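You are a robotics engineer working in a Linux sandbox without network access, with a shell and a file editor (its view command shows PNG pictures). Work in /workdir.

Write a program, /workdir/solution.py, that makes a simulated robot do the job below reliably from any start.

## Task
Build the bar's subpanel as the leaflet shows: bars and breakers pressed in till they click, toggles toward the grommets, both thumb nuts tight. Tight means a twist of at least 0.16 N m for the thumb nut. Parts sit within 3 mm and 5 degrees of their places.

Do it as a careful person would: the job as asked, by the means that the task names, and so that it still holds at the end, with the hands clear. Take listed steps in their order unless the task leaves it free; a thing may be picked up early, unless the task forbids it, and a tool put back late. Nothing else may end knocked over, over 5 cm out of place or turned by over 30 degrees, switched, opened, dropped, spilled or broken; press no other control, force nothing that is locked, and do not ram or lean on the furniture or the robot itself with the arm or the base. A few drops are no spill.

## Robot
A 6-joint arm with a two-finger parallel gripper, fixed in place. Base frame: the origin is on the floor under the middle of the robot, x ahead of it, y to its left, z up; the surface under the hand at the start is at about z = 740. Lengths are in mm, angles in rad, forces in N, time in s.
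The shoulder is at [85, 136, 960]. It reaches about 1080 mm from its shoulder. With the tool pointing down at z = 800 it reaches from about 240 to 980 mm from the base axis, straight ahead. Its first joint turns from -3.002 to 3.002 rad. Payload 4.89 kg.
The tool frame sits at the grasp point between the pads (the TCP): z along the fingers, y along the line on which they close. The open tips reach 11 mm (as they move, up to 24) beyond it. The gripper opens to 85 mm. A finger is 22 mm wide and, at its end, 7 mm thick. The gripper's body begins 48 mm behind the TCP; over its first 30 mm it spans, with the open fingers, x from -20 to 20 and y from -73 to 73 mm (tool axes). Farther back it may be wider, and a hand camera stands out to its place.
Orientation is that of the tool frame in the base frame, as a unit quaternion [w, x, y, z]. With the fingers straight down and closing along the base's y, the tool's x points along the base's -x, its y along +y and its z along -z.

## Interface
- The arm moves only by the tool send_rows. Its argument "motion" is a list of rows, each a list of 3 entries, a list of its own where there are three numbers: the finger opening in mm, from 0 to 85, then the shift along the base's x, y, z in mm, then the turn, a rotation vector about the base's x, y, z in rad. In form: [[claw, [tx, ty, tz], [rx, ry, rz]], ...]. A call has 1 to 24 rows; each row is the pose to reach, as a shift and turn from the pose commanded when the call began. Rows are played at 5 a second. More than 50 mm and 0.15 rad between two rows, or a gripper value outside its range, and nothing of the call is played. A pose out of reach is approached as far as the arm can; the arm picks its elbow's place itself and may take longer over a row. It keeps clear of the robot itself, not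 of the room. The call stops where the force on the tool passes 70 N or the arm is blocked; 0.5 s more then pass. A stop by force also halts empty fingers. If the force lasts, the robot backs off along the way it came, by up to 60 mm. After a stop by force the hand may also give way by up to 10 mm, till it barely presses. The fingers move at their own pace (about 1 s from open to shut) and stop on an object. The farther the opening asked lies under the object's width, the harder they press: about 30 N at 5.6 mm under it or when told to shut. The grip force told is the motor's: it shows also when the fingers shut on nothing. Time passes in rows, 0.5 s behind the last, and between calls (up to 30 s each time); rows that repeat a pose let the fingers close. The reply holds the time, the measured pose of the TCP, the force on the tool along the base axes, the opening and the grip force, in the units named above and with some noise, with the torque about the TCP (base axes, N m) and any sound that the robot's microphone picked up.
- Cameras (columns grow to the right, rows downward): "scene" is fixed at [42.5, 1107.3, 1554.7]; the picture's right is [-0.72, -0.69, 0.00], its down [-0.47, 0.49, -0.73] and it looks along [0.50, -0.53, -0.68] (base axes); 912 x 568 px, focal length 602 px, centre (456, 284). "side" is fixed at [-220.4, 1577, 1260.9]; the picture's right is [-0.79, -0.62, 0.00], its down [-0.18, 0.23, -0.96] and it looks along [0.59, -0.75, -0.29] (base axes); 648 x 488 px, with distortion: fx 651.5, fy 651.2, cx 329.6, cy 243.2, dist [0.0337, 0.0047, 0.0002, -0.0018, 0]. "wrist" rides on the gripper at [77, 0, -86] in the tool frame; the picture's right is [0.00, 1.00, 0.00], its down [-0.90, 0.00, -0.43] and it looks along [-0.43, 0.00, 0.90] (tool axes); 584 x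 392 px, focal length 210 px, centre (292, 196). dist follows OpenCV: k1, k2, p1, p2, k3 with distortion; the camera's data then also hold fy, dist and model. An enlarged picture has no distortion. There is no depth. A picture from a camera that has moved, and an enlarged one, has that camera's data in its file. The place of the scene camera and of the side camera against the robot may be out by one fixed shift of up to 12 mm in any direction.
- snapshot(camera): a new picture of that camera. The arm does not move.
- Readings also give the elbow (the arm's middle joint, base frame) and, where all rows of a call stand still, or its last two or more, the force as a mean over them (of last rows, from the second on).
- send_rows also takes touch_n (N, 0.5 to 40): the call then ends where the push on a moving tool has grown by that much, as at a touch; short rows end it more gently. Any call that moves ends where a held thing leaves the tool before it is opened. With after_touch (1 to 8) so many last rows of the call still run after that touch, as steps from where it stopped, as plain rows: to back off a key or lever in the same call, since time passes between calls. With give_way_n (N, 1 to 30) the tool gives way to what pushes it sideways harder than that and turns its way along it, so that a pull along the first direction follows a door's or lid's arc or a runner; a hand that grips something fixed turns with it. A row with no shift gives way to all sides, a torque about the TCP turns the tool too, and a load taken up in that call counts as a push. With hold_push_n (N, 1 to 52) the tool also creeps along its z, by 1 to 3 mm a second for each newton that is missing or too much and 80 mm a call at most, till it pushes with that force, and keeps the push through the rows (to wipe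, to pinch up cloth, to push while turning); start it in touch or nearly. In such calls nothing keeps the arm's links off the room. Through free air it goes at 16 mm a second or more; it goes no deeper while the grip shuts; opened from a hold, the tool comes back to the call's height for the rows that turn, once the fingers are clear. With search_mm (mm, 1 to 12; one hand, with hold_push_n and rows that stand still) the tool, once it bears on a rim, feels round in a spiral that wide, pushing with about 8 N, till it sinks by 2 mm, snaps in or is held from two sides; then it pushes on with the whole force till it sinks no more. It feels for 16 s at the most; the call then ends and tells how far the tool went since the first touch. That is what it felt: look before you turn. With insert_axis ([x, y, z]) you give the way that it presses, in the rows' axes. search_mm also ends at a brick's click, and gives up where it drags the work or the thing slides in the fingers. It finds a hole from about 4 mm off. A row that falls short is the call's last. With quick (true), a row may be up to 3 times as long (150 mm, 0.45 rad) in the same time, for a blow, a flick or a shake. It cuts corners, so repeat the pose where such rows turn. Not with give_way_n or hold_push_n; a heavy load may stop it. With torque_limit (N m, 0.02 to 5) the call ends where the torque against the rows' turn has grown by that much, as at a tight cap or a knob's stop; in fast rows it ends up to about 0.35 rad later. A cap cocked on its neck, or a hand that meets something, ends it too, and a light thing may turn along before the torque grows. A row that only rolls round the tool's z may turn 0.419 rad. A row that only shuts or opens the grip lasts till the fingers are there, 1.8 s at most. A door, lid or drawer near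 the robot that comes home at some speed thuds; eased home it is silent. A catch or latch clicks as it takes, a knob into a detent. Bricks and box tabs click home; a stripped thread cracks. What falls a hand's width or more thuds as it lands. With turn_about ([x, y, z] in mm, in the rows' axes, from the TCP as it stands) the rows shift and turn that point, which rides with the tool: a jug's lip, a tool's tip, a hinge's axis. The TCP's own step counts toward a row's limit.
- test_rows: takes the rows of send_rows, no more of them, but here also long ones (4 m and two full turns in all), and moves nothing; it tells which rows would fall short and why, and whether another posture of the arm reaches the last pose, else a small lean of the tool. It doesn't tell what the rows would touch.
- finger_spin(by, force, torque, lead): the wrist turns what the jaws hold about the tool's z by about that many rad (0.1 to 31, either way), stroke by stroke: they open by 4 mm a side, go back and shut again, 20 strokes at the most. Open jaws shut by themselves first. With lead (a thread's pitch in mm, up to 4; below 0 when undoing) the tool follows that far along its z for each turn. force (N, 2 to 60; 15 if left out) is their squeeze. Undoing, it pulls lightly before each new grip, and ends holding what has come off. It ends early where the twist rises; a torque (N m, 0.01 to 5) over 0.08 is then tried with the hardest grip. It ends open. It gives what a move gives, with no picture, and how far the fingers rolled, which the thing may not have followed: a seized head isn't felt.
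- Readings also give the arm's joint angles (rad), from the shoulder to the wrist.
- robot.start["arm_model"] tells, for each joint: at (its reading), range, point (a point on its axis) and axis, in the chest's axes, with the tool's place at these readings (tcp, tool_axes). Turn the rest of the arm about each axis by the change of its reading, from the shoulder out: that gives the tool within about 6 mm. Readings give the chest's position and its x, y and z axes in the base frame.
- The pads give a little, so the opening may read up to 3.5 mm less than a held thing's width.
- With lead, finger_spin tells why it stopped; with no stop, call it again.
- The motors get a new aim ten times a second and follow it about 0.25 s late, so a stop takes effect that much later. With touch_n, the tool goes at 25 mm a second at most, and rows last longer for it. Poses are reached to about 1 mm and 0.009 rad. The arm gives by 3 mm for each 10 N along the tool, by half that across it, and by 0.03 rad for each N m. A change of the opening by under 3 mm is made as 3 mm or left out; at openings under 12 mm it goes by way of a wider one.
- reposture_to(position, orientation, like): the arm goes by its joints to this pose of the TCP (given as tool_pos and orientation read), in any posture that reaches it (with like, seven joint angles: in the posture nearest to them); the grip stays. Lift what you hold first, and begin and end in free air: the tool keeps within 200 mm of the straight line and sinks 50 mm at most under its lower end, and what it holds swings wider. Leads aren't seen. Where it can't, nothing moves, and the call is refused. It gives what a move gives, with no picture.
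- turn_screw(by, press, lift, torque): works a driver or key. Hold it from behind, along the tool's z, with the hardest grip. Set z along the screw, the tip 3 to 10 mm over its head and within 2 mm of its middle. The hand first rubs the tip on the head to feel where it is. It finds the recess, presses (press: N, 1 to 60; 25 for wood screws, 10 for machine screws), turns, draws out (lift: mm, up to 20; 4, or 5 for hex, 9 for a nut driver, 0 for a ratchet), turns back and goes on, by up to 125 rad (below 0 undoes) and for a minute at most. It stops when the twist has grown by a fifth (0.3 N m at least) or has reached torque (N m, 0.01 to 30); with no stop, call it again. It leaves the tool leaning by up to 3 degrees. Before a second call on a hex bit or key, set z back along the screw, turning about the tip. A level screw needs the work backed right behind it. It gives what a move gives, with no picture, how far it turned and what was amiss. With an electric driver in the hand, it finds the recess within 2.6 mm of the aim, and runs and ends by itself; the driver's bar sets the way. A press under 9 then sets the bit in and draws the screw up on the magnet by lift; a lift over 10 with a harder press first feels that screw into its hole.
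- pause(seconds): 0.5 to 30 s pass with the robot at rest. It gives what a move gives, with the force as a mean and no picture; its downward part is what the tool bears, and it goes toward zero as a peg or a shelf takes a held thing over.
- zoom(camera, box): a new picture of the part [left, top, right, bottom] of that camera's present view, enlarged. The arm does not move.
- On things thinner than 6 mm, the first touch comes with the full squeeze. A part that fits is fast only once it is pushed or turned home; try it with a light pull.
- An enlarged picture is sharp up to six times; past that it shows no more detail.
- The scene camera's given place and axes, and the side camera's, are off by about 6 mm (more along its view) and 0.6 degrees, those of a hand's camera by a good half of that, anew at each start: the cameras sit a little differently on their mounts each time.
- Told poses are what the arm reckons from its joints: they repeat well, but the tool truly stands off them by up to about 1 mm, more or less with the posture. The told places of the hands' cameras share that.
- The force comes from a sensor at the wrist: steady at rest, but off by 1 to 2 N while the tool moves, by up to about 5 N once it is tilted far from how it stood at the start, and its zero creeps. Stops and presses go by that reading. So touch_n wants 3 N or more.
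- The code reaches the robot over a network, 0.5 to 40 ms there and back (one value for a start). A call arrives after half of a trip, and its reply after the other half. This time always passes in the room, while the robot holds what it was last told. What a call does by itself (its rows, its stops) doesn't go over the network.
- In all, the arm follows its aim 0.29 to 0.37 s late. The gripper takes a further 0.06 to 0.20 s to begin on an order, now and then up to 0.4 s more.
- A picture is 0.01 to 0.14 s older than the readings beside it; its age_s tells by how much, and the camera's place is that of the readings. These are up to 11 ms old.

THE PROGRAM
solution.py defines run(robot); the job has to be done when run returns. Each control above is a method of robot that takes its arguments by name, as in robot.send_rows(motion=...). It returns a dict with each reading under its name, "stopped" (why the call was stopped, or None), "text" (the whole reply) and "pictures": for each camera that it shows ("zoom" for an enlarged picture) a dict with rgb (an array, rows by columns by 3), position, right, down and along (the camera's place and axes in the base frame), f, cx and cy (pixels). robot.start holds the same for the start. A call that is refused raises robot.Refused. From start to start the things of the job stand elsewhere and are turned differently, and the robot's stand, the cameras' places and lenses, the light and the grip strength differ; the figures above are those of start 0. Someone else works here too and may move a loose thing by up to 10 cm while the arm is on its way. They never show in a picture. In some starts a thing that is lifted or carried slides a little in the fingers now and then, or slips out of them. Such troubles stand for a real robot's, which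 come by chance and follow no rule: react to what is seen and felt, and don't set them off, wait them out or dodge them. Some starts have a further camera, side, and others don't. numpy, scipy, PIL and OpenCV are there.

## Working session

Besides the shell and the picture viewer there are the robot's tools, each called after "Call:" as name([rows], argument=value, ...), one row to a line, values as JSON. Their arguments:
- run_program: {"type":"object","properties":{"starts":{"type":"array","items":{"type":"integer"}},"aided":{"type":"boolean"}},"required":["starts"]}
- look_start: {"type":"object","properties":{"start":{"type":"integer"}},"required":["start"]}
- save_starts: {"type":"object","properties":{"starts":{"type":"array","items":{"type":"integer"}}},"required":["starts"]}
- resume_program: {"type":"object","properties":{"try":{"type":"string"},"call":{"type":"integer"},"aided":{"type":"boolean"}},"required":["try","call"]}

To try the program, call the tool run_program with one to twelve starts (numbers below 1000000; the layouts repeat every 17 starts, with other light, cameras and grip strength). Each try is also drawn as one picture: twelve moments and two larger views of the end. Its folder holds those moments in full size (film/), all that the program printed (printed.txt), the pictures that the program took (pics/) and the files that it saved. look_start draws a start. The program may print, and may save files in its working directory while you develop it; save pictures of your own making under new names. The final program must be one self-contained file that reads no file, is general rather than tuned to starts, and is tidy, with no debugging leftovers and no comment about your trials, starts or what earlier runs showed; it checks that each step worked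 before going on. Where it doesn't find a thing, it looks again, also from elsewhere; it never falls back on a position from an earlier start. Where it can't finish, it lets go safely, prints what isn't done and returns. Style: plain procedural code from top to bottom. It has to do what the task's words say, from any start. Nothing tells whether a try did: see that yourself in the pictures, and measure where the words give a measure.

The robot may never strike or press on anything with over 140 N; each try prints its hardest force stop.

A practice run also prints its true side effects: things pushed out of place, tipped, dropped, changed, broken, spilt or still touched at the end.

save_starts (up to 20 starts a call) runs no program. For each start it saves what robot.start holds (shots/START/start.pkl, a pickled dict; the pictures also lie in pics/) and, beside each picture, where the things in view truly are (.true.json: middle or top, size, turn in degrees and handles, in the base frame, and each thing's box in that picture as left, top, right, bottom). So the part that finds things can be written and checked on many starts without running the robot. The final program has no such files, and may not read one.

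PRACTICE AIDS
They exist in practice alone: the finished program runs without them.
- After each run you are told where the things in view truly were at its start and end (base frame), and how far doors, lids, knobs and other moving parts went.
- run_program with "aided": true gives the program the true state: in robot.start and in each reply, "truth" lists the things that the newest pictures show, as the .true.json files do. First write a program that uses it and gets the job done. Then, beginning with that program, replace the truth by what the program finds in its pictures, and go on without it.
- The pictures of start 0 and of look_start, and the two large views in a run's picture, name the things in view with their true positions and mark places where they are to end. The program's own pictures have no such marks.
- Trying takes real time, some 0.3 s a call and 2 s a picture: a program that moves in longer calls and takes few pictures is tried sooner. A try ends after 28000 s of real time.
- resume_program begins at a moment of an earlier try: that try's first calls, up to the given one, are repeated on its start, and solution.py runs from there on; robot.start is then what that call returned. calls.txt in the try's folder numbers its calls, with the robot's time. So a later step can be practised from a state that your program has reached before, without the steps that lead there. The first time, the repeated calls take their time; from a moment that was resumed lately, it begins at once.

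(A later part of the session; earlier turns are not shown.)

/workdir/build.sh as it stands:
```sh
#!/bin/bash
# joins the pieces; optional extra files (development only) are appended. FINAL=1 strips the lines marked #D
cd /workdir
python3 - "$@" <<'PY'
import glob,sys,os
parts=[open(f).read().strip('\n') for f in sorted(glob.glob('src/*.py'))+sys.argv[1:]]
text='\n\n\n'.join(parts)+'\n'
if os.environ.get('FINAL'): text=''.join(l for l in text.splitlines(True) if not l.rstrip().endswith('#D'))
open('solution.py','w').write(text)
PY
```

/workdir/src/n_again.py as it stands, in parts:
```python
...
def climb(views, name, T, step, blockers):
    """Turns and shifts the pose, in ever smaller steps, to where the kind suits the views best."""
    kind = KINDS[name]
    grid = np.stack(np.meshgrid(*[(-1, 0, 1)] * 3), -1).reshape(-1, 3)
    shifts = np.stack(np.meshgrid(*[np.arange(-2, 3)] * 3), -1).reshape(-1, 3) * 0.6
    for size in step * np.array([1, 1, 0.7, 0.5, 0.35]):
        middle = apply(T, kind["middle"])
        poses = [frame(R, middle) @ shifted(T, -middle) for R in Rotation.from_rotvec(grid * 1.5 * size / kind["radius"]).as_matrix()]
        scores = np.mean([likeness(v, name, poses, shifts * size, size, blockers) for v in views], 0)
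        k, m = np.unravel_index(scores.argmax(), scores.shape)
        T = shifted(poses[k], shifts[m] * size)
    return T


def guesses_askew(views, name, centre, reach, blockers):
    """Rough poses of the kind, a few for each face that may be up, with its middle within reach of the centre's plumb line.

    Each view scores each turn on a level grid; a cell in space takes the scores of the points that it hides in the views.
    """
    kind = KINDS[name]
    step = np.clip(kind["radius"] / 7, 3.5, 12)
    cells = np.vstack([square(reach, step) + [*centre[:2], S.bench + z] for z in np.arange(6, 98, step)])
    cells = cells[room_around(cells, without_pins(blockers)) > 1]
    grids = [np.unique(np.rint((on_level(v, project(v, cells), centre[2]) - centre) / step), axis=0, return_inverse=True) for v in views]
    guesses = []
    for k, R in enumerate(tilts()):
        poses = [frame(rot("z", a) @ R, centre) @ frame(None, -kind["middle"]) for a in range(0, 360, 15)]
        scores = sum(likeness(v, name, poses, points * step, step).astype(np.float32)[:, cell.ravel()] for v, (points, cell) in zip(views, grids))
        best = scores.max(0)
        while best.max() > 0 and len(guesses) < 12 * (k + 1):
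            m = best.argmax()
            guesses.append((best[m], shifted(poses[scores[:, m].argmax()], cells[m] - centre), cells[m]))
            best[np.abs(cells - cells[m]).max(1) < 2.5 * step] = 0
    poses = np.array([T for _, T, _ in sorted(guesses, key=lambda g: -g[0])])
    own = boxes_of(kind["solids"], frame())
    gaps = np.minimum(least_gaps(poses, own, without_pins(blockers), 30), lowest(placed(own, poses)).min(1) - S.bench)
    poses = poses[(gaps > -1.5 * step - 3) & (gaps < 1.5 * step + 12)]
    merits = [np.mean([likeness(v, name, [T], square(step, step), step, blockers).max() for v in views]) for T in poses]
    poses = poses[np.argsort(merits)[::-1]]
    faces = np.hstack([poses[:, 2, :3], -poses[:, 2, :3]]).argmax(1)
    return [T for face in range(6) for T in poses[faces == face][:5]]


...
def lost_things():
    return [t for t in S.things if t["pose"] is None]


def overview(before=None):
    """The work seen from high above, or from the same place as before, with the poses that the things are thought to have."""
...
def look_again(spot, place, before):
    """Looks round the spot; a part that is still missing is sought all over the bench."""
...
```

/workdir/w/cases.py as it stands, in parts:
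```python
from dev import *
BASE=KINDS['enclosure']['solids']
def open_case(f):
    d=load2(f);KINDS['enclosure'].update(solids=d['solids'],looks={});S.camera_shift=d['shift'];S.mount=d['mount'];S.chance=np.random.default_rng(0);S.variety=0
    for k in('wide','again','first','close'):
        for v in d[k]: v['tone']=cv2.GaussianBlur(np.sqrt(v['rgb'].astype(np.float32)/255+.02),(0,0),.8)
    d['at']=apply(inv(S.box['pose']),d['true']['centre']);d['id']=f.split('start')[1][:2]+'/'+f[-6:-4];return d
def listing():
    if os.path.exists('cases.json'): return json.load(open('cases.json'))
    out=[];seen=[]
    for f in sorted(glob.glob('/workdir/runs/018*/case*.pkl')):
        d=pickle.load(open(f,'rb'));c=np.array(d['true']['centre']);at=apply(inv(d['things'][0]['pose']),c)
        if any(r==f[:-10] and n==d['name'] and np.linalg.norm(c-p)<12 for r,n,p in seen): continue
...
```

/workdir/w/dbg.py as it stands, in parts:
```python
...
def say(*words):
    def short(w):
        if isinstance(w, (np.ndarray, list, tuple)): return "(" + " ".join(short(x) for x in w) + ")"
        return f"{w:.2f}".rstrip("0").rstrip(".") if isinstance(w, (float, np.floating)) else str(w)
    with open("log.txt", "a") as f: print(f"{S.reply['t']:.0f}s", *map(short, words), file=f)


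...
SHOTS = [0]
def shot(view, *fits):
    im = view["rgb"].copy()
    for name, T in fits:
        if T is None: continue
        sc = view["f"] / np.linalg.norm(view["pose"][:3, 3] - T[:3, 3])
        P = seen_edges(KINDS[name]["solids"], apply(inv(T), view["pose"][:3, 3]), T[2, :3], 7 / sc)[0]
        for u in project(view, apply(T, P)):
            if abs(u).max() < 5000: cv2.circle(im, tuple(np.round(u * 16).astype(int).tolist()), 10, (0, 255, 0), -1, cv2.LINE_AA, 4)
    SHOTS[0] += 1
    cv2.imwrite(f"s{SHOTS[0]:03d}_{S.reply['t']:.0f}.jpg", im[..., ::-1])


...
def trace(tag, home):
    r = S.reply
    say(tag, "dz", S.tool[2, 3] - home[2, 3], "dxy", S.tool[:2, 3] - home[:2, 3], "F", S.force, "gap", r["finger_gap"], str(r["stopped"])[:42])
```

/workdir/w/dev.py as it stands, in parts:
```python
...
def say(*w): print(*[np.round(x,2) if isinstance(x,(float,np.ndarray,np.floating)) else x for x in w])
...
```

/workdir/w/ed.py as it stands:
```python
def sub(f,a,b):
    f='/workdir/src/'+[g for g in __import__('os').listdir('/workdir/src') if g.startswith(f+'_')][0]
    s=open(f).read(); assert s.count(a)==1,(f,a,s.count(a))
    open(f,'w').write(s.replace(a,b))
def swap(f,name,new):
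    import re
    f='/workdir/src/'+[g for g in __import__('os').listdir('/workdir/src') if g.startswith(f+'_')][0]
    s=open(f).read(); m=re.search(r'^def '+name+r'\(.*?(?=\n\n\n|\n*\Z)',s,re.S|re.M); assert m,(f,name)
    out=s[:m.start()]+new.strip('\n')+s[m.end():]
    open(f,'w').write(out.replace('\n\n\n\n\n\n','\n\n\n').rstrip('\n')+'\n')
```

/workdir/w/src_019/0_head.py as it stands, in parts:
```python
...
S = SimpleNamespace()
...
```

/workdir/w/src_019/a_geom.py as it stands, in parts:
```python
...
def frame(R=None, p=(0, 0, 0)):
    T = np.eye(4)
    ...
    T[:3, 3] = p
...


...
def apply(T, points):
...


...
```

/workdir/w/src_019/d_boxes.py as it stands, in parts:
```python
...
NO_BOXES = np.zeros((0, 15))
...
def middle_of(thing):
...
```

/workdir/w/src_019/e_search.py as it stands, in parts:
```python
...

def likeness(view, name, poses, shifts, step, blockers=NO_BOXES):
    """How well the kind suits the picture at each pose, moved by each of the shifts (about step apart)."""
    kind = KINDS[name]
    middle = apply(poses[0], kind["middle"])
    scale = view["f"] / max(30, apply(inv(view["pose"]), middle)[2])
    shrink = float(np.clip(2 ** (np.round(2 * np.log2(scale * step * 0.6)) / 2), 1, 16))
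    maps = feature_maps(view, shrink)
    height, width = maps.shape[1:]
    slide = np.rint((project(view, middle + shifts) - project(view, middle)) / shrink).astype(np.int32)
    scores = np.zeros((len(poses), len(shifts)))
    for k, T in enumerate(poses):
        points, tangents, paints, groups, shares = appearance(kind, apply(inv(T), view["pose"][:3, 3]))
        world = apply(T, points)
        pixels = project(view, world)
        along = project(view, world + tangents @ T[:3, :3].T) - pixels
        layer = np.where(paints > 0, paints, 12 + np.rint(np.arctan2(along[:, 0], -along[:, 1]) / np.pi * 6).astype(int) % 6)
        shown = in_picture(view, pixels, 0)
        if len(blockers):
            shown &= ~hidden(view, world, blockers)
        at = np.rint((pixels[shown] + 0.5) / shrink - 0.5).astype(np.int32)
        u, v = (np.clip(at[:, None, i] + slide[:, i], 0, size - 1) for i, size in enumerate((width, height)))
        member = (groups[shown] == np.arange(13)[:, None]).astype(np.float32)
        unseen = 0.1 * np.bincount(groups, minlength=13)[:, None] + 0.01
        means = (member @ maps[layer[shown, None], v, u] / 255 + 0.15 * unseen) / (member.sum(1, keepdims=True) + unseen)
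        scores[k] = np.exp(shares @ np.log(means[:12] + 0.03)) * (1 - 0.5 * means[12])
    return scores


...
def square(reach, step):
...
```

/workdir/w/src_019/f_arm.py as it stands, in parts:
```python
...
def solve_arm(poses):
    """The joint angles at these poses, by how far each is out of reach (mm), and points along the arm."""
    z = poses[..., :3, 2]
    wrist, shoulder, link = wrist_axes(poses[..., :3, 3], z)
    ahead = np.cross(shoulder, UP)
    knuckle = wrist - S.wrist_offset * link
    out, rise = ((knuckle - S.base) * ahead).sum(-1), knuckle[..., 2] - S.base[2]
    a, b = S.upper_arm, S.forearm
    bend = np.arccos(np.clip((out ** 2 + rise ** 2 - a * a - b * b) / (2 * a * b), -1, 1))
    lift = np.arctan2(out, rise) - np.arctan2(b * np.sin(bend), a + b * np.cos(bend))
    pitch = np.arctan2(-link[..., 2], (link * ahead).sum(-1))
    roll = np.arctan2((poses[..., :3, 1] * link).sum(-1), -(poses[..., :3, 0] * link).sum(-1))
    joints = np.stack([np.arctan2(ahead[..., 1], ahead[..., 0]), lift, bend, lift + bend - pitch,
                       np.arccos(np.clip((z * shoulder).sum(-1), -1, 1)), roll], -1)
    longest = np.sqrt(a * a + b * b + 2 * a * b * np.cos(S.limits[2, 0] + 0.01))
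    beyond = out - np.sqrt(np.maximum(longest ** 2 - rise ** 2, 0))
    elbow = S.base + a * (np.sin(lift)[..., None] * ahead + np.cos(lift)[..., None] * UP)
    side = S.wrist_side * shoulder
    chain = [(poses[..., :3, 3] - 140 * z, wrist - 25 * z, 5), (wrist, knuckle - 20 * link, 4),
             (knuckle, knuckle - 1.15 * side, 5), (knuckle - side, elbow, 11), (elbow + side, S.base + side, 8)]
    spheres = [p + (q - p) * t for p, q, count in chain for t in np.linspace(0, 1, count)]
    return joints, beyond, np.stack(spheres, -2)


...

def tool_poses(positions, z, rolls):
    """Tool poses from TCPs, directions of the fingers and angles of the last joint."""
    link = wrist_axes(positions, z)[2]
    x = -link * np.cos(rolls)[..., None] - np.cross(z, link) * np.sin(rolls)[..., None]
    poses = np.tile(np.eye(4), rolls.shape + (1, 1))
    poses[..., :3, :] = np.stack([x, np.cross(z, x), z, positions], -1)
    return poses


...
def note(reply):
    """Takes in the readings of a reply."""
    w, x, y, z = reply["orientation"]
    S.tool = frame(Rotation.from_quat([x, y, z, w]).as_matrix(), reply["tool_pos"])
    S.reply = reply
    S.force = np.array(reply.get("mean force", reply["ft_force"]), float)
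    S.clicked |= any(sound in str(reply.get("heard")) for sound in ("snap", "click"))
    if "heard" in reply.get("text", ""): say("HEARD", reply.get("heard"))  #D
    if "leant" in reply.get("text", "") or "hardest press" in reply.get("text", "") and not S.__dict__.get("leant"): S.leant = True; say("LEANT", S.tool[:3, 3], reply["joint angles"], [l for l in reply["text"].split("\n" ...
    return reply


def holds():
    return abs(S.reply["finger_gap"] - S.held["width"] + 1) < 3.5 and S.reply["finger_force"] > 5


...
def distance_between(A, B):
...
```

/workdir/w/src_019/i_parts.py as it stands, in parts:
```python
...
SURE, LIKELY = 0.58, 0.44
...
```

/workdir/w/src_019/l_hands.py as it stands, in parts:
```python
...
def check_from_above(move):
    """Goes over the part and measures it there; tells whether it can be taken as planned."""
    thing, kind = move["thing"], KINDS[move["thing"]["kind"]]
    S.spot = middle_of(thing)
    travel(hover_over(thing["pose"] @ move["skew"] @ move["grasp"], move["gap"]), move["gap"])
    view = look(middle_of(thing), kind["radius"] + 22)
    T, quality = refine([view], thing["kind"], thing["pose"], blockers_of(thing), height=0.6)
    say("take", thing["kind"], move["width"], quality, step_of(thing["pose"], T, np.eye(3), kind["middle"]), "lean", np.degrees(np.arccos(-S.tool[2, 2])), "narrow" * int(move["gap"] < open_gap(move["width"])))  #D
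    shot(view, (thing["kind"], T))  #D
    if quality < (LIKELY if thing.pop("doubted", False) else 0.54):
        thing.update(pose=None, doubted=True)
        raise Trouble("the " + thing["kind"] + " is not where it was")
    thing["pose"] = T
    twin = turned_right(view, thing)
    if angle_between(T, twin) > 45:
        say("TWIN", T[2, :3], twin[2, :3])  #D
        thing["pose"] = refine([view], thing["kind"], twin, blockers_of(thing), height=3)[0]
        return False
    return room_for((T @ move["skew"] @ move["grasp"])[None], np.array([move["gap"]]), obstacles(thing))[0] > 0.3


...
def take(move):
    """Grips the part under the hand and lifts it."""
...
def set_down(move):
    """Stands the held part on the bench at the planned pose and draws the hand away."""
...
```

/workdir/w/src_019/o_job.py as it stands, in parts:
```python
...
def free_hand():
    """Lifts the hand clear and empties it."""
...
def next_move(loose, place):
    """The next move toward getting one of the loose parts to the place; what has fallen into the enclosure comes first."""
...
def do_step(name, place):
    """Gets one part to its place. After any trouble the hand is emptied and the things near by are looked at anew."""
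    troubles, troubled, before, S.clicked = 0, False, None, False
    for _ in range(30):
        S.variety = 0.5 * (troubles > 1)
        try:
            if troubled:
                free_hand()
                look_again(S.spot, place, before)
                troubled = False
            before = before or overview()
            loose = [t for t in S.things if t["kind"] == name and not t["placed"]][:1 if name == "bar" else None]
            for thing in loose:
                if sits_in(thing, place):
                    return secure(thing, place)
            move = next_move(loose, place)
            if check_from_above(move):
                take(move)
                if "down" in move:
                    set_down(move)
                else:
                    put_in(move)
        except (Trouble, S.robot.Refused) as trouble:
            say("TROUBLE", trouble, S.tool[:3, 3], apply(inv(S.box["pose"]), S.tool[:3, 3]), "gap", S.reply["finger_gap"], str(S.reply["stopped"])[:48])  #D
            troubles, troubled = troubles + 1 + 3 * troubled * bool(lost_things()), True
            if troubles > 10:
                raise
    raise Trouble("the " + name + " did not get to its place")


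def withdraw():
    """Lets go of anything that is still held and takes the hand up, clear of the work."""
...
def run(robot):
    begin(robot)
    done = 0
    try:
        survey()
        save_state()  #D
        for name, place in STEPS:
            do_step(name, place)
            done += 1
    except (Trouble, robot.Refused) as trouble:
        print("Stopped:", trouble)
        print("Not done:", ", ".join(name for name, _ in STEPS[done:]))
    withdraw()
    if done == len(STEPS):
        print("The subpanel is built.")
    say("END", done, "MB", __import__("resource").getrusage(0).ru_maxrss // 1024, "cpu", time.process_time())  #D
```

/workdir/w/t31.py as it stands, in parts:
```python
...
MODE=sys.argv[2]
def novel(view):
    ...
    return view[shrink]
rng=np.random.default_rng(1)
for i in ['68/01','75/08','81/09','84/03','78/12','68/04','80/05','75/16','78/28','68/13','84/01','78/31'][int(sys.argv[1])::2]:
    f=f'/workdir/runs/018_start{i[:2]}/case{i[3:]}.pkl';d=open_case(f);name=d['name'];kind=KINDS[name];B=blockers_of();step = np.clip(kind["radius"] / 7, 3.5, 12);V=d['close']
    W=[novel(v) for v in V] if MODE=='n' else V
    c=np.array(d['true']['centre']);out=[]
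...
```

View /workdir/w/a.png

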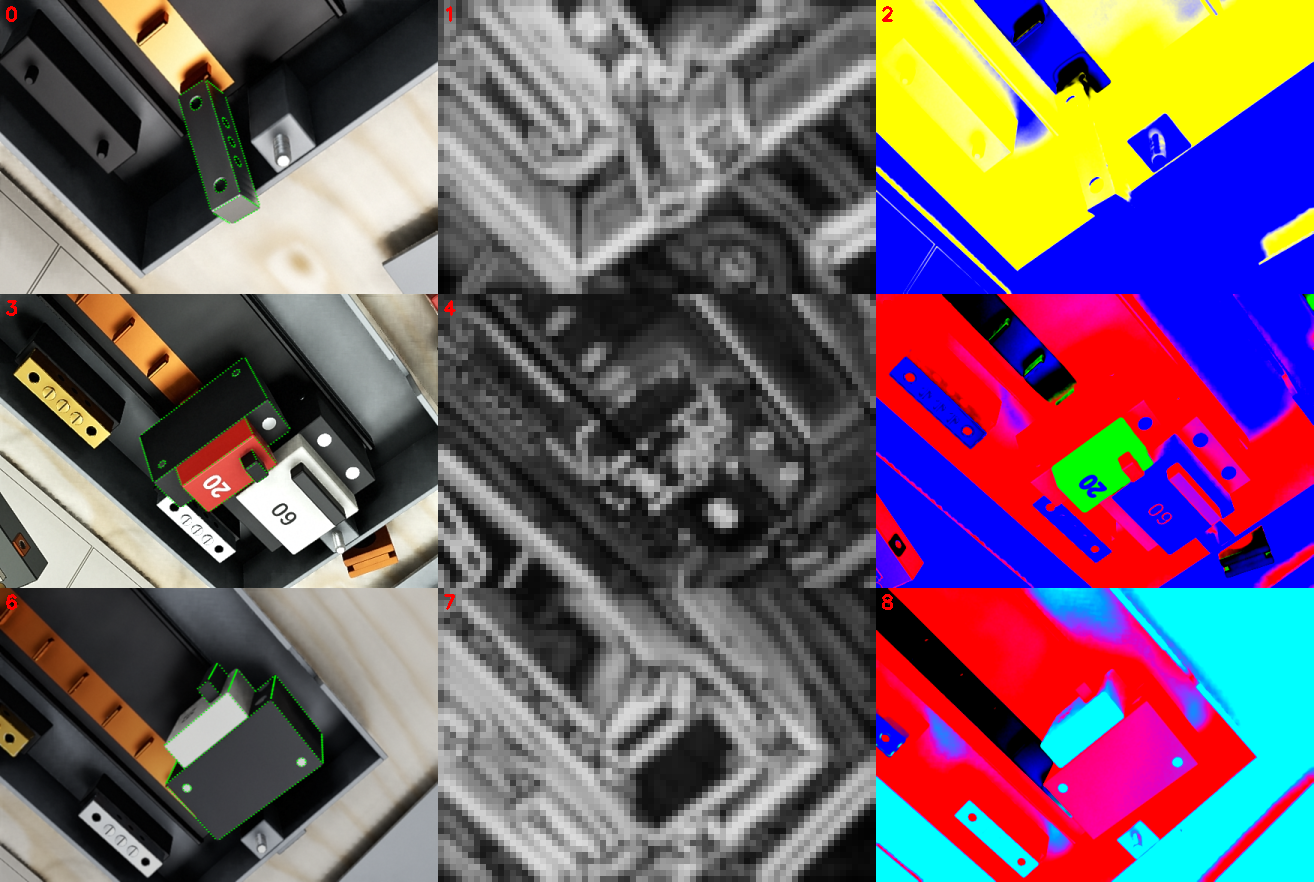

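```bash
cd /workdir/w; python3 - <<'E'
s=open('t31.py').read()
s=s.replace("rng=np.random","""import dev,inspect
if 'n' in MODE: dev.feature_maps=feature_maps
if 'a' in MODE:
    src=open('/workdir/src/e_search.py').read();src=src[src.index('def likeness'):src.index('def on_level')].replace('0.5 * means[12]','0.5 * means[12] * ("fresh" not in view)');exec(src,dev.__dict__)
rng=np.random""").replace("W=[novel(v) for v in V] if MODE=='n' else V","W=[novel(v) for v in V]").replace("[int(sys.argv[1])::2]","[:7]")
open('t31.py','w').write(s)
E
(OMP_NUM_THREADS=1 python3 t31.py 0 a 1.0 > o0.txt 2>&1 & OMP_NUM_THREADS=1 python3 t31.py 1 an 1.0 > o1.txt 2>&1; wait); cat o0.txt o1.txt
```

```text
68/01 bar [([], 0.42), ([], 0.41)]
75/08 main breaker [([0.6, 0.6, 0.58, 0.58], 0.6), ([0.6, 0.6, 0.59, 0.58], 0.6)]
81/09 red breaker [([0.63], 0.63), ([0.64, 0.56], 0.64)]
84/03 main breaker [([0.61, 0.61, 0.61, 0.61], 0.61), ([0.61, 0.61, 0.61, 0.56], 0.61)]
78/12 blue breaker [([0.61, 0.61, 0.61, 0.61], 0.61), ([0.61, 0.61, 0.61, 0.61], 0.61)]
68/04 main breaker [([0.65, 0.65, 0.65, 0.65], 0.65), ([0.65, 0.65, 0.65, 0.65], 0.65)]
80/05 main breaker [([0.64, 0.64, 0.64, 0.64], 0.64), ([0.64, 0.64, 0.64, 0.64], 0.64)]
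peak MB 267 cpu 349
68/01 bar [([0.55, 0.4], 0.55), ([], 0.42)]
75/08 main breaker [([0.6, 0.59, 0.59, 0.58], 0.6), ([0.6, 0.6, 0.59, 0.59], 0.6)]
81/09 red breaker [([0.64, 0.63, 0.63, 0.63], 0.64), ([0.63, 0.63, 0.63, 0.63], 0.63)]
84/03 main breaker [([0.61, 0.61, 0.61, 0.61], 0.61), ([0.61, 0.61, 0.61, 0.61], 0.61)]
78/12 blue breaker [([0.61, 0.61, 0.61, 0.61], 0.61), ([0.61, 0.61, 0.61, 0.61], 0.61)]
68/04 main breaker [([0.65, 0.65, 0.65, 0.65], 0.65), ([0.65, 0.65, 0.65, 0.65], 0.65)]
80/05 main breaker [([0.64, 0.64, 0.64, 0.64], 0.64), ([0.64, 0.64, 0.64, 0.64], 0.64)]
peak MB 286 cpu 356
```

```bash
cd /workdir/w; cat > e5.py <<'E'
from ed import *
sub('e','''def likeness(view, name, poses, shifts, step, blockers=NO_BOXES):
    """How well the kind suits the picture at each pose, moved by each of the shifts (about step apart)."""''','''def likeness(view, name, poses, shifts, step, blockers=NO_BOXES, alone=True):
    """How well the kind suits the picture at each pose, moved by each of the shifts (about step apart).

    A thing that stands alone should not have its own paints around it.
    """''')
sub('e','(1 - 0.5 * means[12])','(1 - 0.5 * alone * means[12])')
sub('n','likeness(v, name, poses, shifts * size, size, blockers)','likeness(v, name, poses, shifts * size, size, blockers, False)')
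sub('n','''        scores = sum(likeness(v, name, poses, points * step, step).astype(np.float32)[:, cell.ravel()] for v, (points, cell) in zip(views, grids))
''','''        scores = sum(likeness(v, name, poses, points * step, step, alone=False)[:, cell.ravel()]
                     for v, (points, cell) in zip(views, grids))
''')
sub('n','likeness(v, name, [T], square(step, step), step, blockers)','likeness(v, name, [T], square(step, step), step, blockers, False)')
sub('l','''    if quality < (LIKELY if thing.pop("doubted", False) else 0.54):
''','''    if quality < (LIKELY if thing.pop("doubted", False) or distance_between(T, thing["pose"]) < 4 else 0.54):
''')
sub('o','''        except (Trouble, S.robot.Refused) as trouble:
            say(''','''        except (Trouble, ValueError, S.robot.Refused) as trouble:
            if isinstance(trouble, ValueError): say("VALUEERROR", __import__("traceback").format_exc())  #D
            say(''')
sub('o','''    except (Trouble, robot.Refused) as trouble:
        print("Stopped''','''    except (Trouble, ValueError, robot.Refused) as trouble:
        print("Stopped''')
E
python3 e5.py; cat > mock.py <<'E'
"""runs the recovery code offline with a perfect arm and stored pictures"""
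from cases import *
import dev
exec(open('dbg.py').read().replace('with open("log.txt", "a") as f: print(f"{S.reply[\'t\']:.0f}s", *map(short, words), file=f)','print(*map(short,words))').replace('cv2.imwrite(f"s{SHOTS[0]:03d}_{S.reply[\'t\']:.0f}.jpg"','cv2.imwrite("mock.jpg"'),dev.__dict__)
class Robot:
    class Refused(Exception): pass
    width=0;declines=0
    def rep(s,T,gap):
        q=Rotation.from_matrix(T[:3,:3]).as_quat()
        return {'t':0,'orientation':[q[3],*q[:3]],'tool_pos':T[:3,3].tolist(),'ft_force':[0,0,0],'finger_gap':max(gap,s.width),'finger_force':25*(gap<=s.width),'stopped':None,'text':'','joint angles':[0]*7}
    def send_rows(s,motion,**k):
        assert 1<=len(motion)<=24
        M=np.array([[0]*6]+[[*r[1],*r[2]] for r in motion]);assert np.linalg.norm(np.diff(M[:,:3],axis=0),axis=1).max()<50
        g,p,r=motion[-1]
        if s.declines and len(motion)>8: s.declines-=1;g,p,r=motion[len(motion)//2]
        return s.rep(frame(Rotation.from_rotvec(r).as_matrix()@S.tool[:3,:3],S.tool[:3,3]+p),g)
    def pause(s,seconds): return s.rep(S.tool,S.gap)
d=open_case(f'/workdir/runs/018_start{sys.argv[1][:2]}/case{sys.argv[1][3:]}.pkl');S.robot=Robot();S.held=None;S.gap=85.
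thing=lost_things()[0];thing['pose']=frame(None,apply(S.box['pose'],[250,-100,0]));S.tool=d['wide'][0]['tool']
queue=[d['first'][0]]+d['wide']+[d['again'][0]]+d['close']*9
dev.look=lambda *a:queue.pop(0)
S.robot.declines=1
before=overview();thing['pose']=None
look_again(d['spot'],d['place'],before)
print('found',middle_of(thing)-d['true']['centre'])
m=next_move([thing],d['place']);S.robot.width=m['width']
dev.look=lambda *a:d['close'][0]
print(check_from_above(m));take(m)
dev.measure_held=lambda v:None
set_down(m);print('ok')
take(next_move([thing],d['place']));S.spot=S.tool[:3,3];free_hand();withdraw();print('done')
E
(OMP_NUM_THREADS=1 python3 mock.py 80/05 > o0.txt 2>&1 & OMP_NUM_THREADS=1 python3 mock.py 75/01 > o1.txt 2>&1; wait); cut -c1-200 o0.txt o1.txt
```

```text
DECLINED (613.18 -394.2 1044.64) (0 0 0 0 0 0 0) ()
NOT ARRIVED the arm did not get where it was sent (609.74 -418.2 1040.29) (614.85 -379.29 1044.64) (-0.89 0.5 1.18 1.59 1.45 -2.23) (0 0 0 0 0 0 0) 
recheck blue breaker 0.8
recheck grommet 0.79
recheck thumb nut 0.67
seek main breaker ()
changed (((-90.56 -130.18) 0.77) ((-23.34 -2.05) 0.58) ((199.3 -32.43) 0.39) ((101.46 -119.11) 0.19))
closely main breaker (-90.56 -130.18 40) ((0.27 (-82.2 -34.18 74.91) 161.29) (0.26 (-80.85 -58.83 91.24) 149.49))
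closely main breaker (-90.56 -130.18 40) ((0.27 (-82.2 -34.18 74.91) 161.29) (0.26 (-80.85 -58.83 91.24) 149.49))
closely main breaker (-90.56 -130.18 40) ((0.27 (-82.2 -34.18 74.91) 161.29) (0.26 (-80.85 -58.83 91.24) 149.49))
closely main breaker (-23.34 -2.05 40) ((0.64 (-31.62 -7.31 43.5) 77.92) (0.64 (-31.61 -7.31 43.51) 77.92))
found [-0.84 -0.33 -0.37]
take main breaker 43.4 0.62 (0 0 0.1 -0 -0.1 0) lean 10.42 
True
shut 43.4 25 (0 0 0)
down False -3 (0 0 0) 43.4
ok
shut 43.4 25 (0 0 0)
down False -3 (0 0 0) 43.4
done
peak MB 210 cpu 116
DECLINED (499.08 599.38 1082.9) (0 0 0 0 0 0 0) ()
NOT ARRIVED the arm did not get where it was sent (492.98 574.87 1082.9) (508.21 642.08 1082.9) (0.74 0.53 1.04 1.57 1.57 0.74) (0 0 0 0 0 0 0) 
seek bar ((0.37 (-131.63 -8.31 26.87)))
changed (((-54 -5.95) 0.48) ((-48.08 -94.46) 0.27))
closely bar (-54 -5.95 40.01) ((0.75 (-66.22 -1.79 17.12) 90.5) (0.75 (-66.21 -1.78 17.25) 91.42))
found [ 0.11  0.11 -0.72]
take bar 16.6 0.76 (-0 0.2 0.1 0 -0 -0) lean 38.02 narrow
True
shut 16.6 25 (0 0 0)
down False -3 (0 0 0) 16.6
ok
shut 16.6 25 (0 0 0)
Traceback (most recent call last):
  File "/workdir/w/mock.py", line 31, in <module>
    take(next_move([thing],d['place']));S.spot=S.tool[:3,3];free_hand();withdraw();print('done')
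    ~~~~^^^^^^^^^^^^^^^^^^^^^^^^^^^^^^^
  File "/workdir/src/l_hands.py", line 124, in take
    raise Trouble("the fingers missed the " + thing["kind"])
dev.Trouble: the fingers missed the bar
peak MB 214 cpu 41
```

```bash
cd /workdir; ./build.sh w/dbg.py w/torture2.py; python3 w/undef.py
```

```text
undefined set() unused set()
```

Call:
run_program(starts=[73,102,105,112,114,115,116,117])

```text
start 73: the program ran to its end; ended at 3015 s after 1236 calls; force stops 0; side effects: none; picture: runs/022_start73/film.png
truly, at the start (base frame, mm): cable grommet middle [824.0, -303.0, 755.0], turned 27.0 degrees; cable grommet middle [629.0, -351.0, 755.0], turned 98.0 degrees; subpanel cover middle [974.0, -453.0, 762.0], turned 104.0 degrees; main breaker middle [461.0, -430.0, 765.0], turned 25.0 degrees; red breaker middle [359.0, -343.0, 752.0], turned -107.0 degrees; blue breaker middle [567.0, -586.0, 752.0], turned -153.0 degrees; yellow breaker middle [421.0, -671.0, 752.0], turned 143.0 degrees; blue breaker middle [719.0, -331.0, 774.0], turned 14.0 degrees; red breaker middle [437.0, -539.0, 774.0], turned -163.0 degrees; neutral bar middle [557.0, -411.0, 746.0], turned 76.0 degrees; ground bar middle [664.0, -397.0, 746.0], turned 172.0 degrees; thumb nut middle [785.0, -406.0, 751.0], turned -119.0 degrees; thumb nut middle [612.0, -305.0, 751.0], turned 177.0 degrees
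truly, at the end (base frame, mm): cable grommet middle [675.0, -437.0, 781.0], turned 180.0 degrees; cable grommet middle [775.0, -436.0, 781.0], turned 180.0 degrees; subpanel cover middle [726.0, -515.0, 806.0], turned 180.0 degrees; main breaker middle [789.0, -515.0, 786.0], turned -180.0 degrees; red breaker middle [649.0, -515.0, 786.0], turned 180.0 degrees; blue breaker middle [674.0, -515.0, 786.0], turned 180.0 degrees; yellow breaker middle [700.0, -515.0, 786.0], turned 180.0 degrees; blue breaker middle [725.0, -515.0, 786.0], turned 180.0 degrees; red breaker middle [750.0, -515.0, 786.0], turned 179.0 degrees; neutral bar middle [775.0, -575.0, 783.0], turned 0.0 degrees; ground bar middle [675.0, -575.0, 783.0], turned 180.0 degrees; thumb nut middle [623.0, -515.0, 815.0], turned 62.0 degrees; thumb nut middle [827.0, -515.0, 815.0], turned 179.0 degrees; subpanel leaflet middle [733.0, -750.0, 873.0], turned 180.0 degrees; cover rest middle [942.0, -439.0, 746.0], turned -171.0 degrees; green plug middle [277.0, -602.0, 746.0], turned 180.0 degrees
The subpanel is built.

start 102: the program ran to its end; ended at 2118 s after 936 calls; force stops 0; side effects: none; picture: runs/022_start102/film.png
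truly, at the start (base frame, mm): cable grommet middle [437.0, 711.0, 755.0], turned 111.0 degrees; cable grommet middle [481.0, 475.0, 755.0], turned -57.0 degrees; subpanel cover middle [514.0, 906.0, 762.0], turned -3.0 degrees; main breaker middle [634.0, 387.0, 765.0], turned 79.0 degrees; red breaker middle [428.0, 559.0, 752.0], turned 60.0 degrees; blue breaker middle [425.0, 314.0, 752.0], turned -123.0 degrees; yellow breaker middle [526.0, 361.0, 752.0], turned 114.0 degrees; blue breaker middle [414.0, 426.0, 752.0], turned 95.0 degrees; red breaker middle [660.0, 442.0, 752.0], turned -99.0 degrees; neutral bar middle [533.0, 493.0, 746.0], turned 106.0 degrees; ground bar middle [529.0, 781.0, 746.0], turned 153.0 degrees; thumb nut middle [487.0, 716.0, 751.0], turned 40.0 degrees; thumb nut middle [748.0, 407.0, 751.0], turned -96.0 degrees
truly, at the end (base frame, mm): cable grommet middle [537.0, 575.0, 781.0], turned 90.0 degrees; cable grommet middle [537.0, 675.0, 781.0], turned -90.0 degrees; subpanel cover middle [615.0, 624.0, 806.0], turned 90.0 degrees; main breaker middle [615.0, 689.0, 786.0], turned -90.0 degrees; red breaker middle [615.0, 650.0, 786.0], turned -90.0 degrees; blue breaker middle [615.0, 574.0, 786.0], turned -90.0 degrees; yellow breaker middle [615.0, 600.0, 786.0], turned -90.0 degrees; blue breaker middle [615.0, 625.0, 786.0], turned -90.0 degrees; red breaker middle [615.0, 549.0, 786.0], turned -90.0 degrees; neutral bar middle [675.0, 675.0, 783.0], turned -90.0 degrees; ground bar middle [675.0, 575.0, 783.0], turned -90.0 degrees; thumb nut middle [615.0, 727.0, 815.0], turned -31.0 degrees; thumb nut middle [615.0, 523.0, 815.0], turned -169.0 degrees; subpanel leaflet middle [827.0, 658.0, 873.0], turned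 -89.0 degrees; green plug middle [702.0, 177.0, 746.0], turned -90.0 degrees; black plug middle [470.0, 167.0, 746.0], turned -90.0 degrees
The subpanel is built.

start 105: the program ran to its end; ended at 2667 s after 1095 calls; force stops 0; side effects: none; picture: runs/022_start105/film.png
truly, at the start (base frame, mm): cable grommet middle [594.0, -623.0, 755.0], turned 27.0 degrees; cable grommet middle [424.0, -512.0, 755.0], turned -25.0 degrees; subpanel cover middle [927.0, -404.0, 762.0], turned 84.0 degrees; main breaker middle [267.0, -335.0, 765.0], turned -169.0 degrees; red breaker middle [345.0, -414.0, 752.0], turned 47.0 degrees; blue breaker middle [468.0, -585.0, 752.0], turned -164.0 degrees; yellow breaker middle [316.0, -582.0, 752.0], turned 39.0 degrees; blue breaker middle [470.0, -367.0, 752.0], turned -159.0 degrees; red breaker middle [273.0, -475.0, 752.0], turned -144.0 degrees; neutral bar middle [766.0, -375.0, 746.0], turned 157.0 degrees; ground bar middle [693.0, -383.0, 746.0], turned -161.0 degrees; thumb nut middle [377.0, -302.0, 751.0], turned -90.0 degrees; thumb nut middle [478.0, -501.0, 752.0], turned -35.0 degrees; red plug middle [67.0, -575.0, 746.0], turned -180.0 degrees; blue plug middle [122.0, -629.0, 746.0], turned -180.0 degrees; green plug middle [177.0, -602.0, 746.0], turned 180.0 degrees
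truly, at the end (base frame, mm): cable grommet middle [575.0, -437.0, 781.0], turned 0.0 degrees; cable grommet middle [675.0, -437.0, 781.0], turned 0.0 degrees; subpanel cover middle [625.0, -515.0, 806.0], turned -180.0 degrees; main breaker middle [689.0, -515.0, 786.0], turned -180.0 degrees; red breaker middle [650.0, -515.0, 786.0], turned 180.0 degrees; blue breaker middle [625.0, -515.0, 786.0], turned 180.0 degrees; yellow breaker middle [600.0, -515.0, 786.0], turned 180.0 degrees; blue breaker middle [574.0, -515.0, 786.0], turned -180.0 degrees; red breaker middle [549.0, -515.0, 786.0], turned -180.0 degrees; neutral bar middle [675.0, -575.0, 783.0], turned 0.0 degrees; ground bar middle [575.0, -575.0, 783.0], turned 180.0 degrees; thumb nut middle [727.0, -515.0, 815.0], turned -78.0 degrees; thumb nut middle [523.0, -515.0, 815.0], turned -124.0 degrees; subpanel leaflet middle [625.0, -749.0, 873.0], turned 180.0 degrees; green plug middle [177.0, -602.0, 746.0], turned 180.0 degrees; black plug middle [167.0, -370.0, 746.0], turned -180.0 degrees
The subpanel is built.

start 112: the program ran to its end; ended at 1584 s after 804 calls; force stops 0; side effects: none; picture: runs/022_start112/film.png
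truly, at the start (base frame, mm): cable grommet middle [834.0, -557.0, 755.0], turned -52.0 degrees; cable grommet middle [608.0, -321.0, 755.0], turned -164.0 degrees; subpanel cover middle [953.0, -470.0, 762.0], turned -86.0 degrees; main breaker middle [523.0, -362.0, 765.0], turned -38.0 degrees; red breaker middle [535.0, -466.0, 774.0], turned -3.0 degrees; blue breaker middle [355.0, -455.0, 752.0], turned 25.0 degrees; yellow breaker middle [464.0, -555.0, 752.0], turned -109.0 degrees; blue breaker middle [401.0, -726.0, 752.0], turned -81.0 degrees; red breaker middle [329.0, -340.0, 752.0], turned 146.0 degrees; neutral bar middle [420.0, -389.0, 746.0], turned -84.0 degrees; ground bar middle [636.0, -403.0, 746.0], turned -42.0 degrees; thumb nut middle [783.0, -308.0, 751.0], turned -73.0 degrees; thumb nut middle [751.0, -394.0, 751.0], turned 176.0 degrees; green plug middle [227.0, -602.0, 746.0], turned 180.0 degrees; black plug middle [217.0, -370.0, 746.0], turned -180.0 degrees; blue plug middle [172.0, -629.0, 746.0], turned -180.0 degrees
truly, at the end (base frame, mm): cable grommet middle [608.0, -448.0, 759.0], turned 176.0 degrees; cable grommet middle [725.0, -436.0, 781.0], turned 0.0 degrees; subpanel cover middle [953.0, -470.0, 762.0], turned -86.0 degrees; main breaker middle [738.0, -515.0, 786.0], turned -179.0 degrees; red breaker middle [700.0, -515.0, 786.0], turned -180.0 degrees; blue breaker middle [675.0, -515.0, 786.0], turned -180.0 degrees; yellow breaker middle [650.0, -515.0, 786.0], turned 180.0 degrees; blue breaker middle [624.0, -515.0, 786.0], turned -180.0 degrees; red breaker middle [599.0, -515.0, 786.0], turned 180.0 degrees; neutral bar middle [725.0, -575.0, 783.0], turned -180.0 degrees; ground bar middle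 [625.0, -575.0, 783.0], turned -180.0 degrees; thumb nut middle [783.0, -308.0, 751.0], turned -73.0 degrees; thumb nut middle [751.0, -394.0, 751.0], turned 176.0 degrees; subpanel leaflet middle [700.0, -741.0, 873.0], turned -177.0 degrees; cover rest middle [953.0, -470.0, 746.0], turned -176.0 degrees
Stopped: the fingers missed the grommet
Not done: grommet, cover, thumb nut, thumb nut

start 114: the program ran to its end; ended at 2794 s after 1121 calls; force stops 0; side effects: none; picture: runs/022_start114/film.png
truly, at the start (base frame, mm): cable grommet middle [701.0, -398.0, 755.0], turned 46.0 degrees; cable grommet middle [710.0, -237.0, 755.0], turned -158.0 degrees; subpanel cover middle [419.0, -556.0, 762.0], turned 127.0 degrees; main breaker middle [805.0, -335.0, 765.0], turned -104.0 degrees; red breaker middle [927.0, -142.0, 752.0], turned 162.0 degrees; blue breaker middle [641.0, -175.0, 752.0], turned -105.0 degrees; yellow breaker middle [788.0, -29.0, 752.0], turned -12.0 degrees; blue breaker middle [786.0, -178.0, 752.0], turned 120.0 degrees; red breaker middle [688.0, -107.0, 752.0], turned -136.0 degrees; neutral bar middle [864.0, -229.0, 746.0], turned 67.0 degrees; ground bar middle [750.0, -381.0, 746.0], turned 120.0 degrees; thumb nut middle [710.0, -474.0, 751.0], turned -107.0 degrees; thumb nut middle [435.0, -383.0, 751.0], turned -11.0 degrees; green plug middle [828.0, 53.0, 746.0], turned 45.0 degrees; blue plug middle [848.0, 111.0, 746.0], turned 45.0 degrees; wiring chart middle [902.0, 328.0, 873.0], turned 45.0 degrees
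truly, at the end (base frame, mm): cable grommet middle [593.0, -415.0, 781.0], turned -135.0 degrees; cable grommet middle [664.0, -346.0, 781.0], turned 45.0 degrees; subpanel cover middle [572.0, -325.0, 806.0], turned 45.0 degrees; main breaker middle [528.0, -370.0, 786.0], turned 45.0 degrees; red breaker middle [555.0, -343.0, 786.0], turned 45.0 degrees; blue breaker middle [609.0, -289.0, 786.0], turned 45.0 degrees; yellow breaker middle [591.0, -307.0, 786.0], turned 45.0 degrees; blue breaker middle [573.0, -325.0, 786.0], turned 45.0 degrees; red breaker middle [627.0, -271.0, 786.0], turned 45.0 degrees; neutral bar middle [495.0, -318.0, 783.0], turned -135.0 degrees; ground bar middle [566.0, -247.0, 783.0], turned 45.0 degrees; thumb nut middle [501.0, -397.0, 815.0], turned 74.0 degrees; thumb nut middle [645.0, -253.0, 815.0], turned 65.0 degrees; subpanel leaflet middle [408.0, -160.0, 873.0], turned 45.0 degrees; green plug middle [828.0, 53.0, 746.0], turned 45.0 degrees; cover rest middle [419.0, -556.0, 746.0], turned 37.0 degrees
The subpanel is built.

start 115: the program ran to its end; ended at 2127 s after 930 calls; force stops 0; side effects: none; picture: runs/022_start115/film.png
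truly, at the start (base frame, mm): cable grommet middle [619.0, 775.0, 755.0], turned -17.0 degrees; cable grommet middle [428.0, 479.0, 755.0], turned 98.0 degrees; subpanel cover middle [604.0, 893.0, 762.0], turned 5.0 degrees; main breaker middle [448.0, 554.0, 765.0], turned -165.0 degrees; red breaker middle [464.0, 341.0, 752.0], turned -61.0 degrees; blue breaker middle [728.0, 275.0, 752.0], turned 116.0 degrees; yellow breaker middle [482.0, 259.0, 752.0], turned -74.0 degrees; blue breaker middle [421.0, 411.0, 752.0], turned 126.0 degrees; red breaker middle [682.0, 399.0, 752.0], turned 116.0 degrees; neutral bar middle [481.0, 691.0, 746.0], turned 48.0 degrees; ground bar middle [484.0, 746.0, 746.0], turned -6.0 degrees; thumb nut middle [547.0, 466.0, 751.0], turned 152.0 degrees; thumb nut middle [574.0, 365.0, 751.0], turned -172.0 degrees
truly, at the end (base frame, mm): cable grommet middle [536.0, 576.0, 781.0], turned 90.0 degrees; cable grommet middle [537.0, 675.0, 781.0], turned -90.0 degrees; subpanel cover middle [615.0, 625.0, 806.0], turned -90.0 degrees; main breaker middle [615.0, 689.0, 786.0], turned -90.0 degrees; red breaker middle [615.0, 549.0, 786.0], turned -90.0 degrees; blue breaker middle [615.0, 625.0, 786.0], turned -90.0 degrees; yellow breaker middle [615.0, 600.0, 786.0], turned -90.0 degrees; blue breaker middle [615.0, 574.0, 786.0], turned -90.0 degrees; red breaker middle [615.0, 650.0, 786.0], turned -90.0 degrees; neutral bar middle [675.0, 675.0, 783.0], turned -90.0 degrees; ground bar middle [675.0, 575.0, 783.0], turned -90.0 degrees; thumb nut middle [615.0, 727.0, 815.0], turned -108.0 degrees; thumb nut middle [615.0, 523.0, 815.0], turned 31.0 degrees; subpanel leaflet middle [845.0, 589.0, 873.0], turned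 -91.0 degrees; green plug middle [702.0, 177.0, 746.0], turned -90.0 degrees; cover rest middle [604.0, 893.0, 746.0], turned -85.0 degrees
The subpanel is built.

start 116: the program ran to its end; ended at 2036 s after 915 calls; force stops 0; side effects: none; picture: runs/022_start116/film.png
truly, at the start (base frame, mm): cable grommet middle [593.0, 270.0, 755.0], turned -164.0 degrees; cable grommet middle [747.0, 161.0, 755.0], turned 148.0 degrees; subpanel cover middle [755.0, 638.0, 762.0], turned -17.0 degrees; main breaker middle [655.0, 152.0, 765.0], turned -57.0 degrees; red breaker middle [1003.0, 51.0, 752.0], turned -158.0 degrees; blue breaker middle [840.0, 188.0, 774.0], turned -68.0 degrees; yellow breaker middle [882.0, 14.0, 752.0], turned 169.0 degrees; blue breaker middle [744.0, 41.0, 752.0], turned 91.0 degrees; red breaker middle [895.0, 98.0, 752.0], turned -23.0 degrees; neutral bar middle [607.0, 473.0, 746.0], turned -49.0 degrees; ground bar middle [703.0, 473.0, 746.0], turned -151.0 degrees; thumb nut middle [614.0, 369.0, 751.0], turned 178.0 degrees; thumb nut middle [672.0, 287.0, 751.0], turned -58.0 degrees
truly, at the end (base frame, mm): cable grommet middle [736.0, 325.0, 781.0], turned 90.0 degrees; cable grommet middle [736.0, 425.0, 781.0], turned 90.0 degrees; subpanel cover middle [815.0, 375.0, 806.0], turned -90.0 degrees; main breaker middle [815.0, 439.0, 786.0], turned -90.0 degrees; red breaker middle [815.0, 299.0, 786.0], turned -90.0 degrees; blue breaker middle [815.0, 375.0, 786.0], turned -90.0 degrees; yellow breaker middle [815.0, 350.0, 786.0], turned -90.0 degrees; blue breaker middle [815.0, 324.0, 786.0], turned -90.0 degrees; red breaker middle [815.0, 400.0, 786.0], turned -90.0 degrees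; neutral bar middle [875.0, 425.0, 783.0], turned -90.0 degrees; ground bar middle [875.0, 325.0, 783.0], turned -90.0 degrees; thumb nut middle [815.0, 273.0, 815.0], turned -174.0 degrees; thumb nut middle [815.0, 477.0, 815.0], turned 31.0 degrees; subpanel leaflet middle [1042.0, 434.0, 873.0], turned -88.0 degrees; green plug middle [902.0, -73.0, 746.0], turned -90.0 degrees; cover rest middle [755.0, 638.0, 746.0], turned -107.0 degrees
The subpanel is built.

start 117: the program ran to its end; ended at 2093 s after 946 calls; force stops 0; side effects: none; picture: runs/022_start117/film.png
truly, at the start (base frame, mm): cable grommet middle [807.0, -99.0, 755.0], turned -26.0 degrees; cable grommet middle [904.0, -103.0, 755.0], turned 178.0 degrees; subpanel cover middle [1069.0, 262.0, 762.0], turned -71.0 degrees; main breaker middle [679.0, -147.0, 765.0], turned -30.0 degrees; red breaker middle [622.0, -191.0, 774.0], turned 44.0 degrees; blue breaker middle [791.0, 115.0, 752.0], turned 174.0 degrees; yellow breaker middle [778.0, -260.0, 752.0], turned -42.0 degrees; blue breaker middle [726.0, -23.0, 752.0], turned 29.0 degrees; red breaker middle [586.0, -6.0, 752.0], turned 59.0 degrees; neutral bar middle [716.0, 166.0, 746.0], turned -25.0 degrees; ground bar middle [701.0, 71.0, 746.0], turned -131.0 degrees; thumb nut middle [572.0, -101.0, 751.0], turned -68.0 degrees; thumb nut middle [857.0, 240.0, 751.0], turned 33.0 degrees; black plug middle [486.0, -179.0, 746.0], turned -135.0 degrees
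truly, at the end (base frame, mm): cable grommet middle [893.0, 133.0, 781.0], turned 45.0 degrees; cable grommet middle [821.0, 63.0, 781.0], turned -135.0 degrees; subpanel cover middle [913.0, 42.0, 806.0], turned -135.0 degrees; main breaker middle [957.0, 88.0, 786.0], turned -135.0 degrees; red breaker middle [858.0, -11.0, 786.0], turned -135.0 degrees; blue breaker middle [912.0, 43.0, 786.0], turned -135.0 degrees; yellow breaker middle [894.0, 25.0, 786.0], turned -135.0 degrees; blue breaker middle [876.0, 7.0, 786.0], turned -135.0 degrees; red breaker middle [930.0, 61.0, 786.0], turned -135.0 degrees; neutral bar middle [990.0, 36.0, 783.0], turned 45.0 degrees; ground bar middle [919.0, -35.0, 783.0], turned 45.0 degrees; thumb nut middle [840.0, -29.0, 815.0], turned 13.0 degrees; thumb nut middle [984.0, 115.0, 815.0], turned -76.0 degrees; subpanel leaflet middle [1077.0, -122.0, 873.0], turned -135.0 degrees; green plug middle [657.0, -336.0, 746.0], turned -135.0 degrees; cover rest middle [1085.0, 240.0, 746.0], turned -140.0 degrees
The subpanel is built.
```

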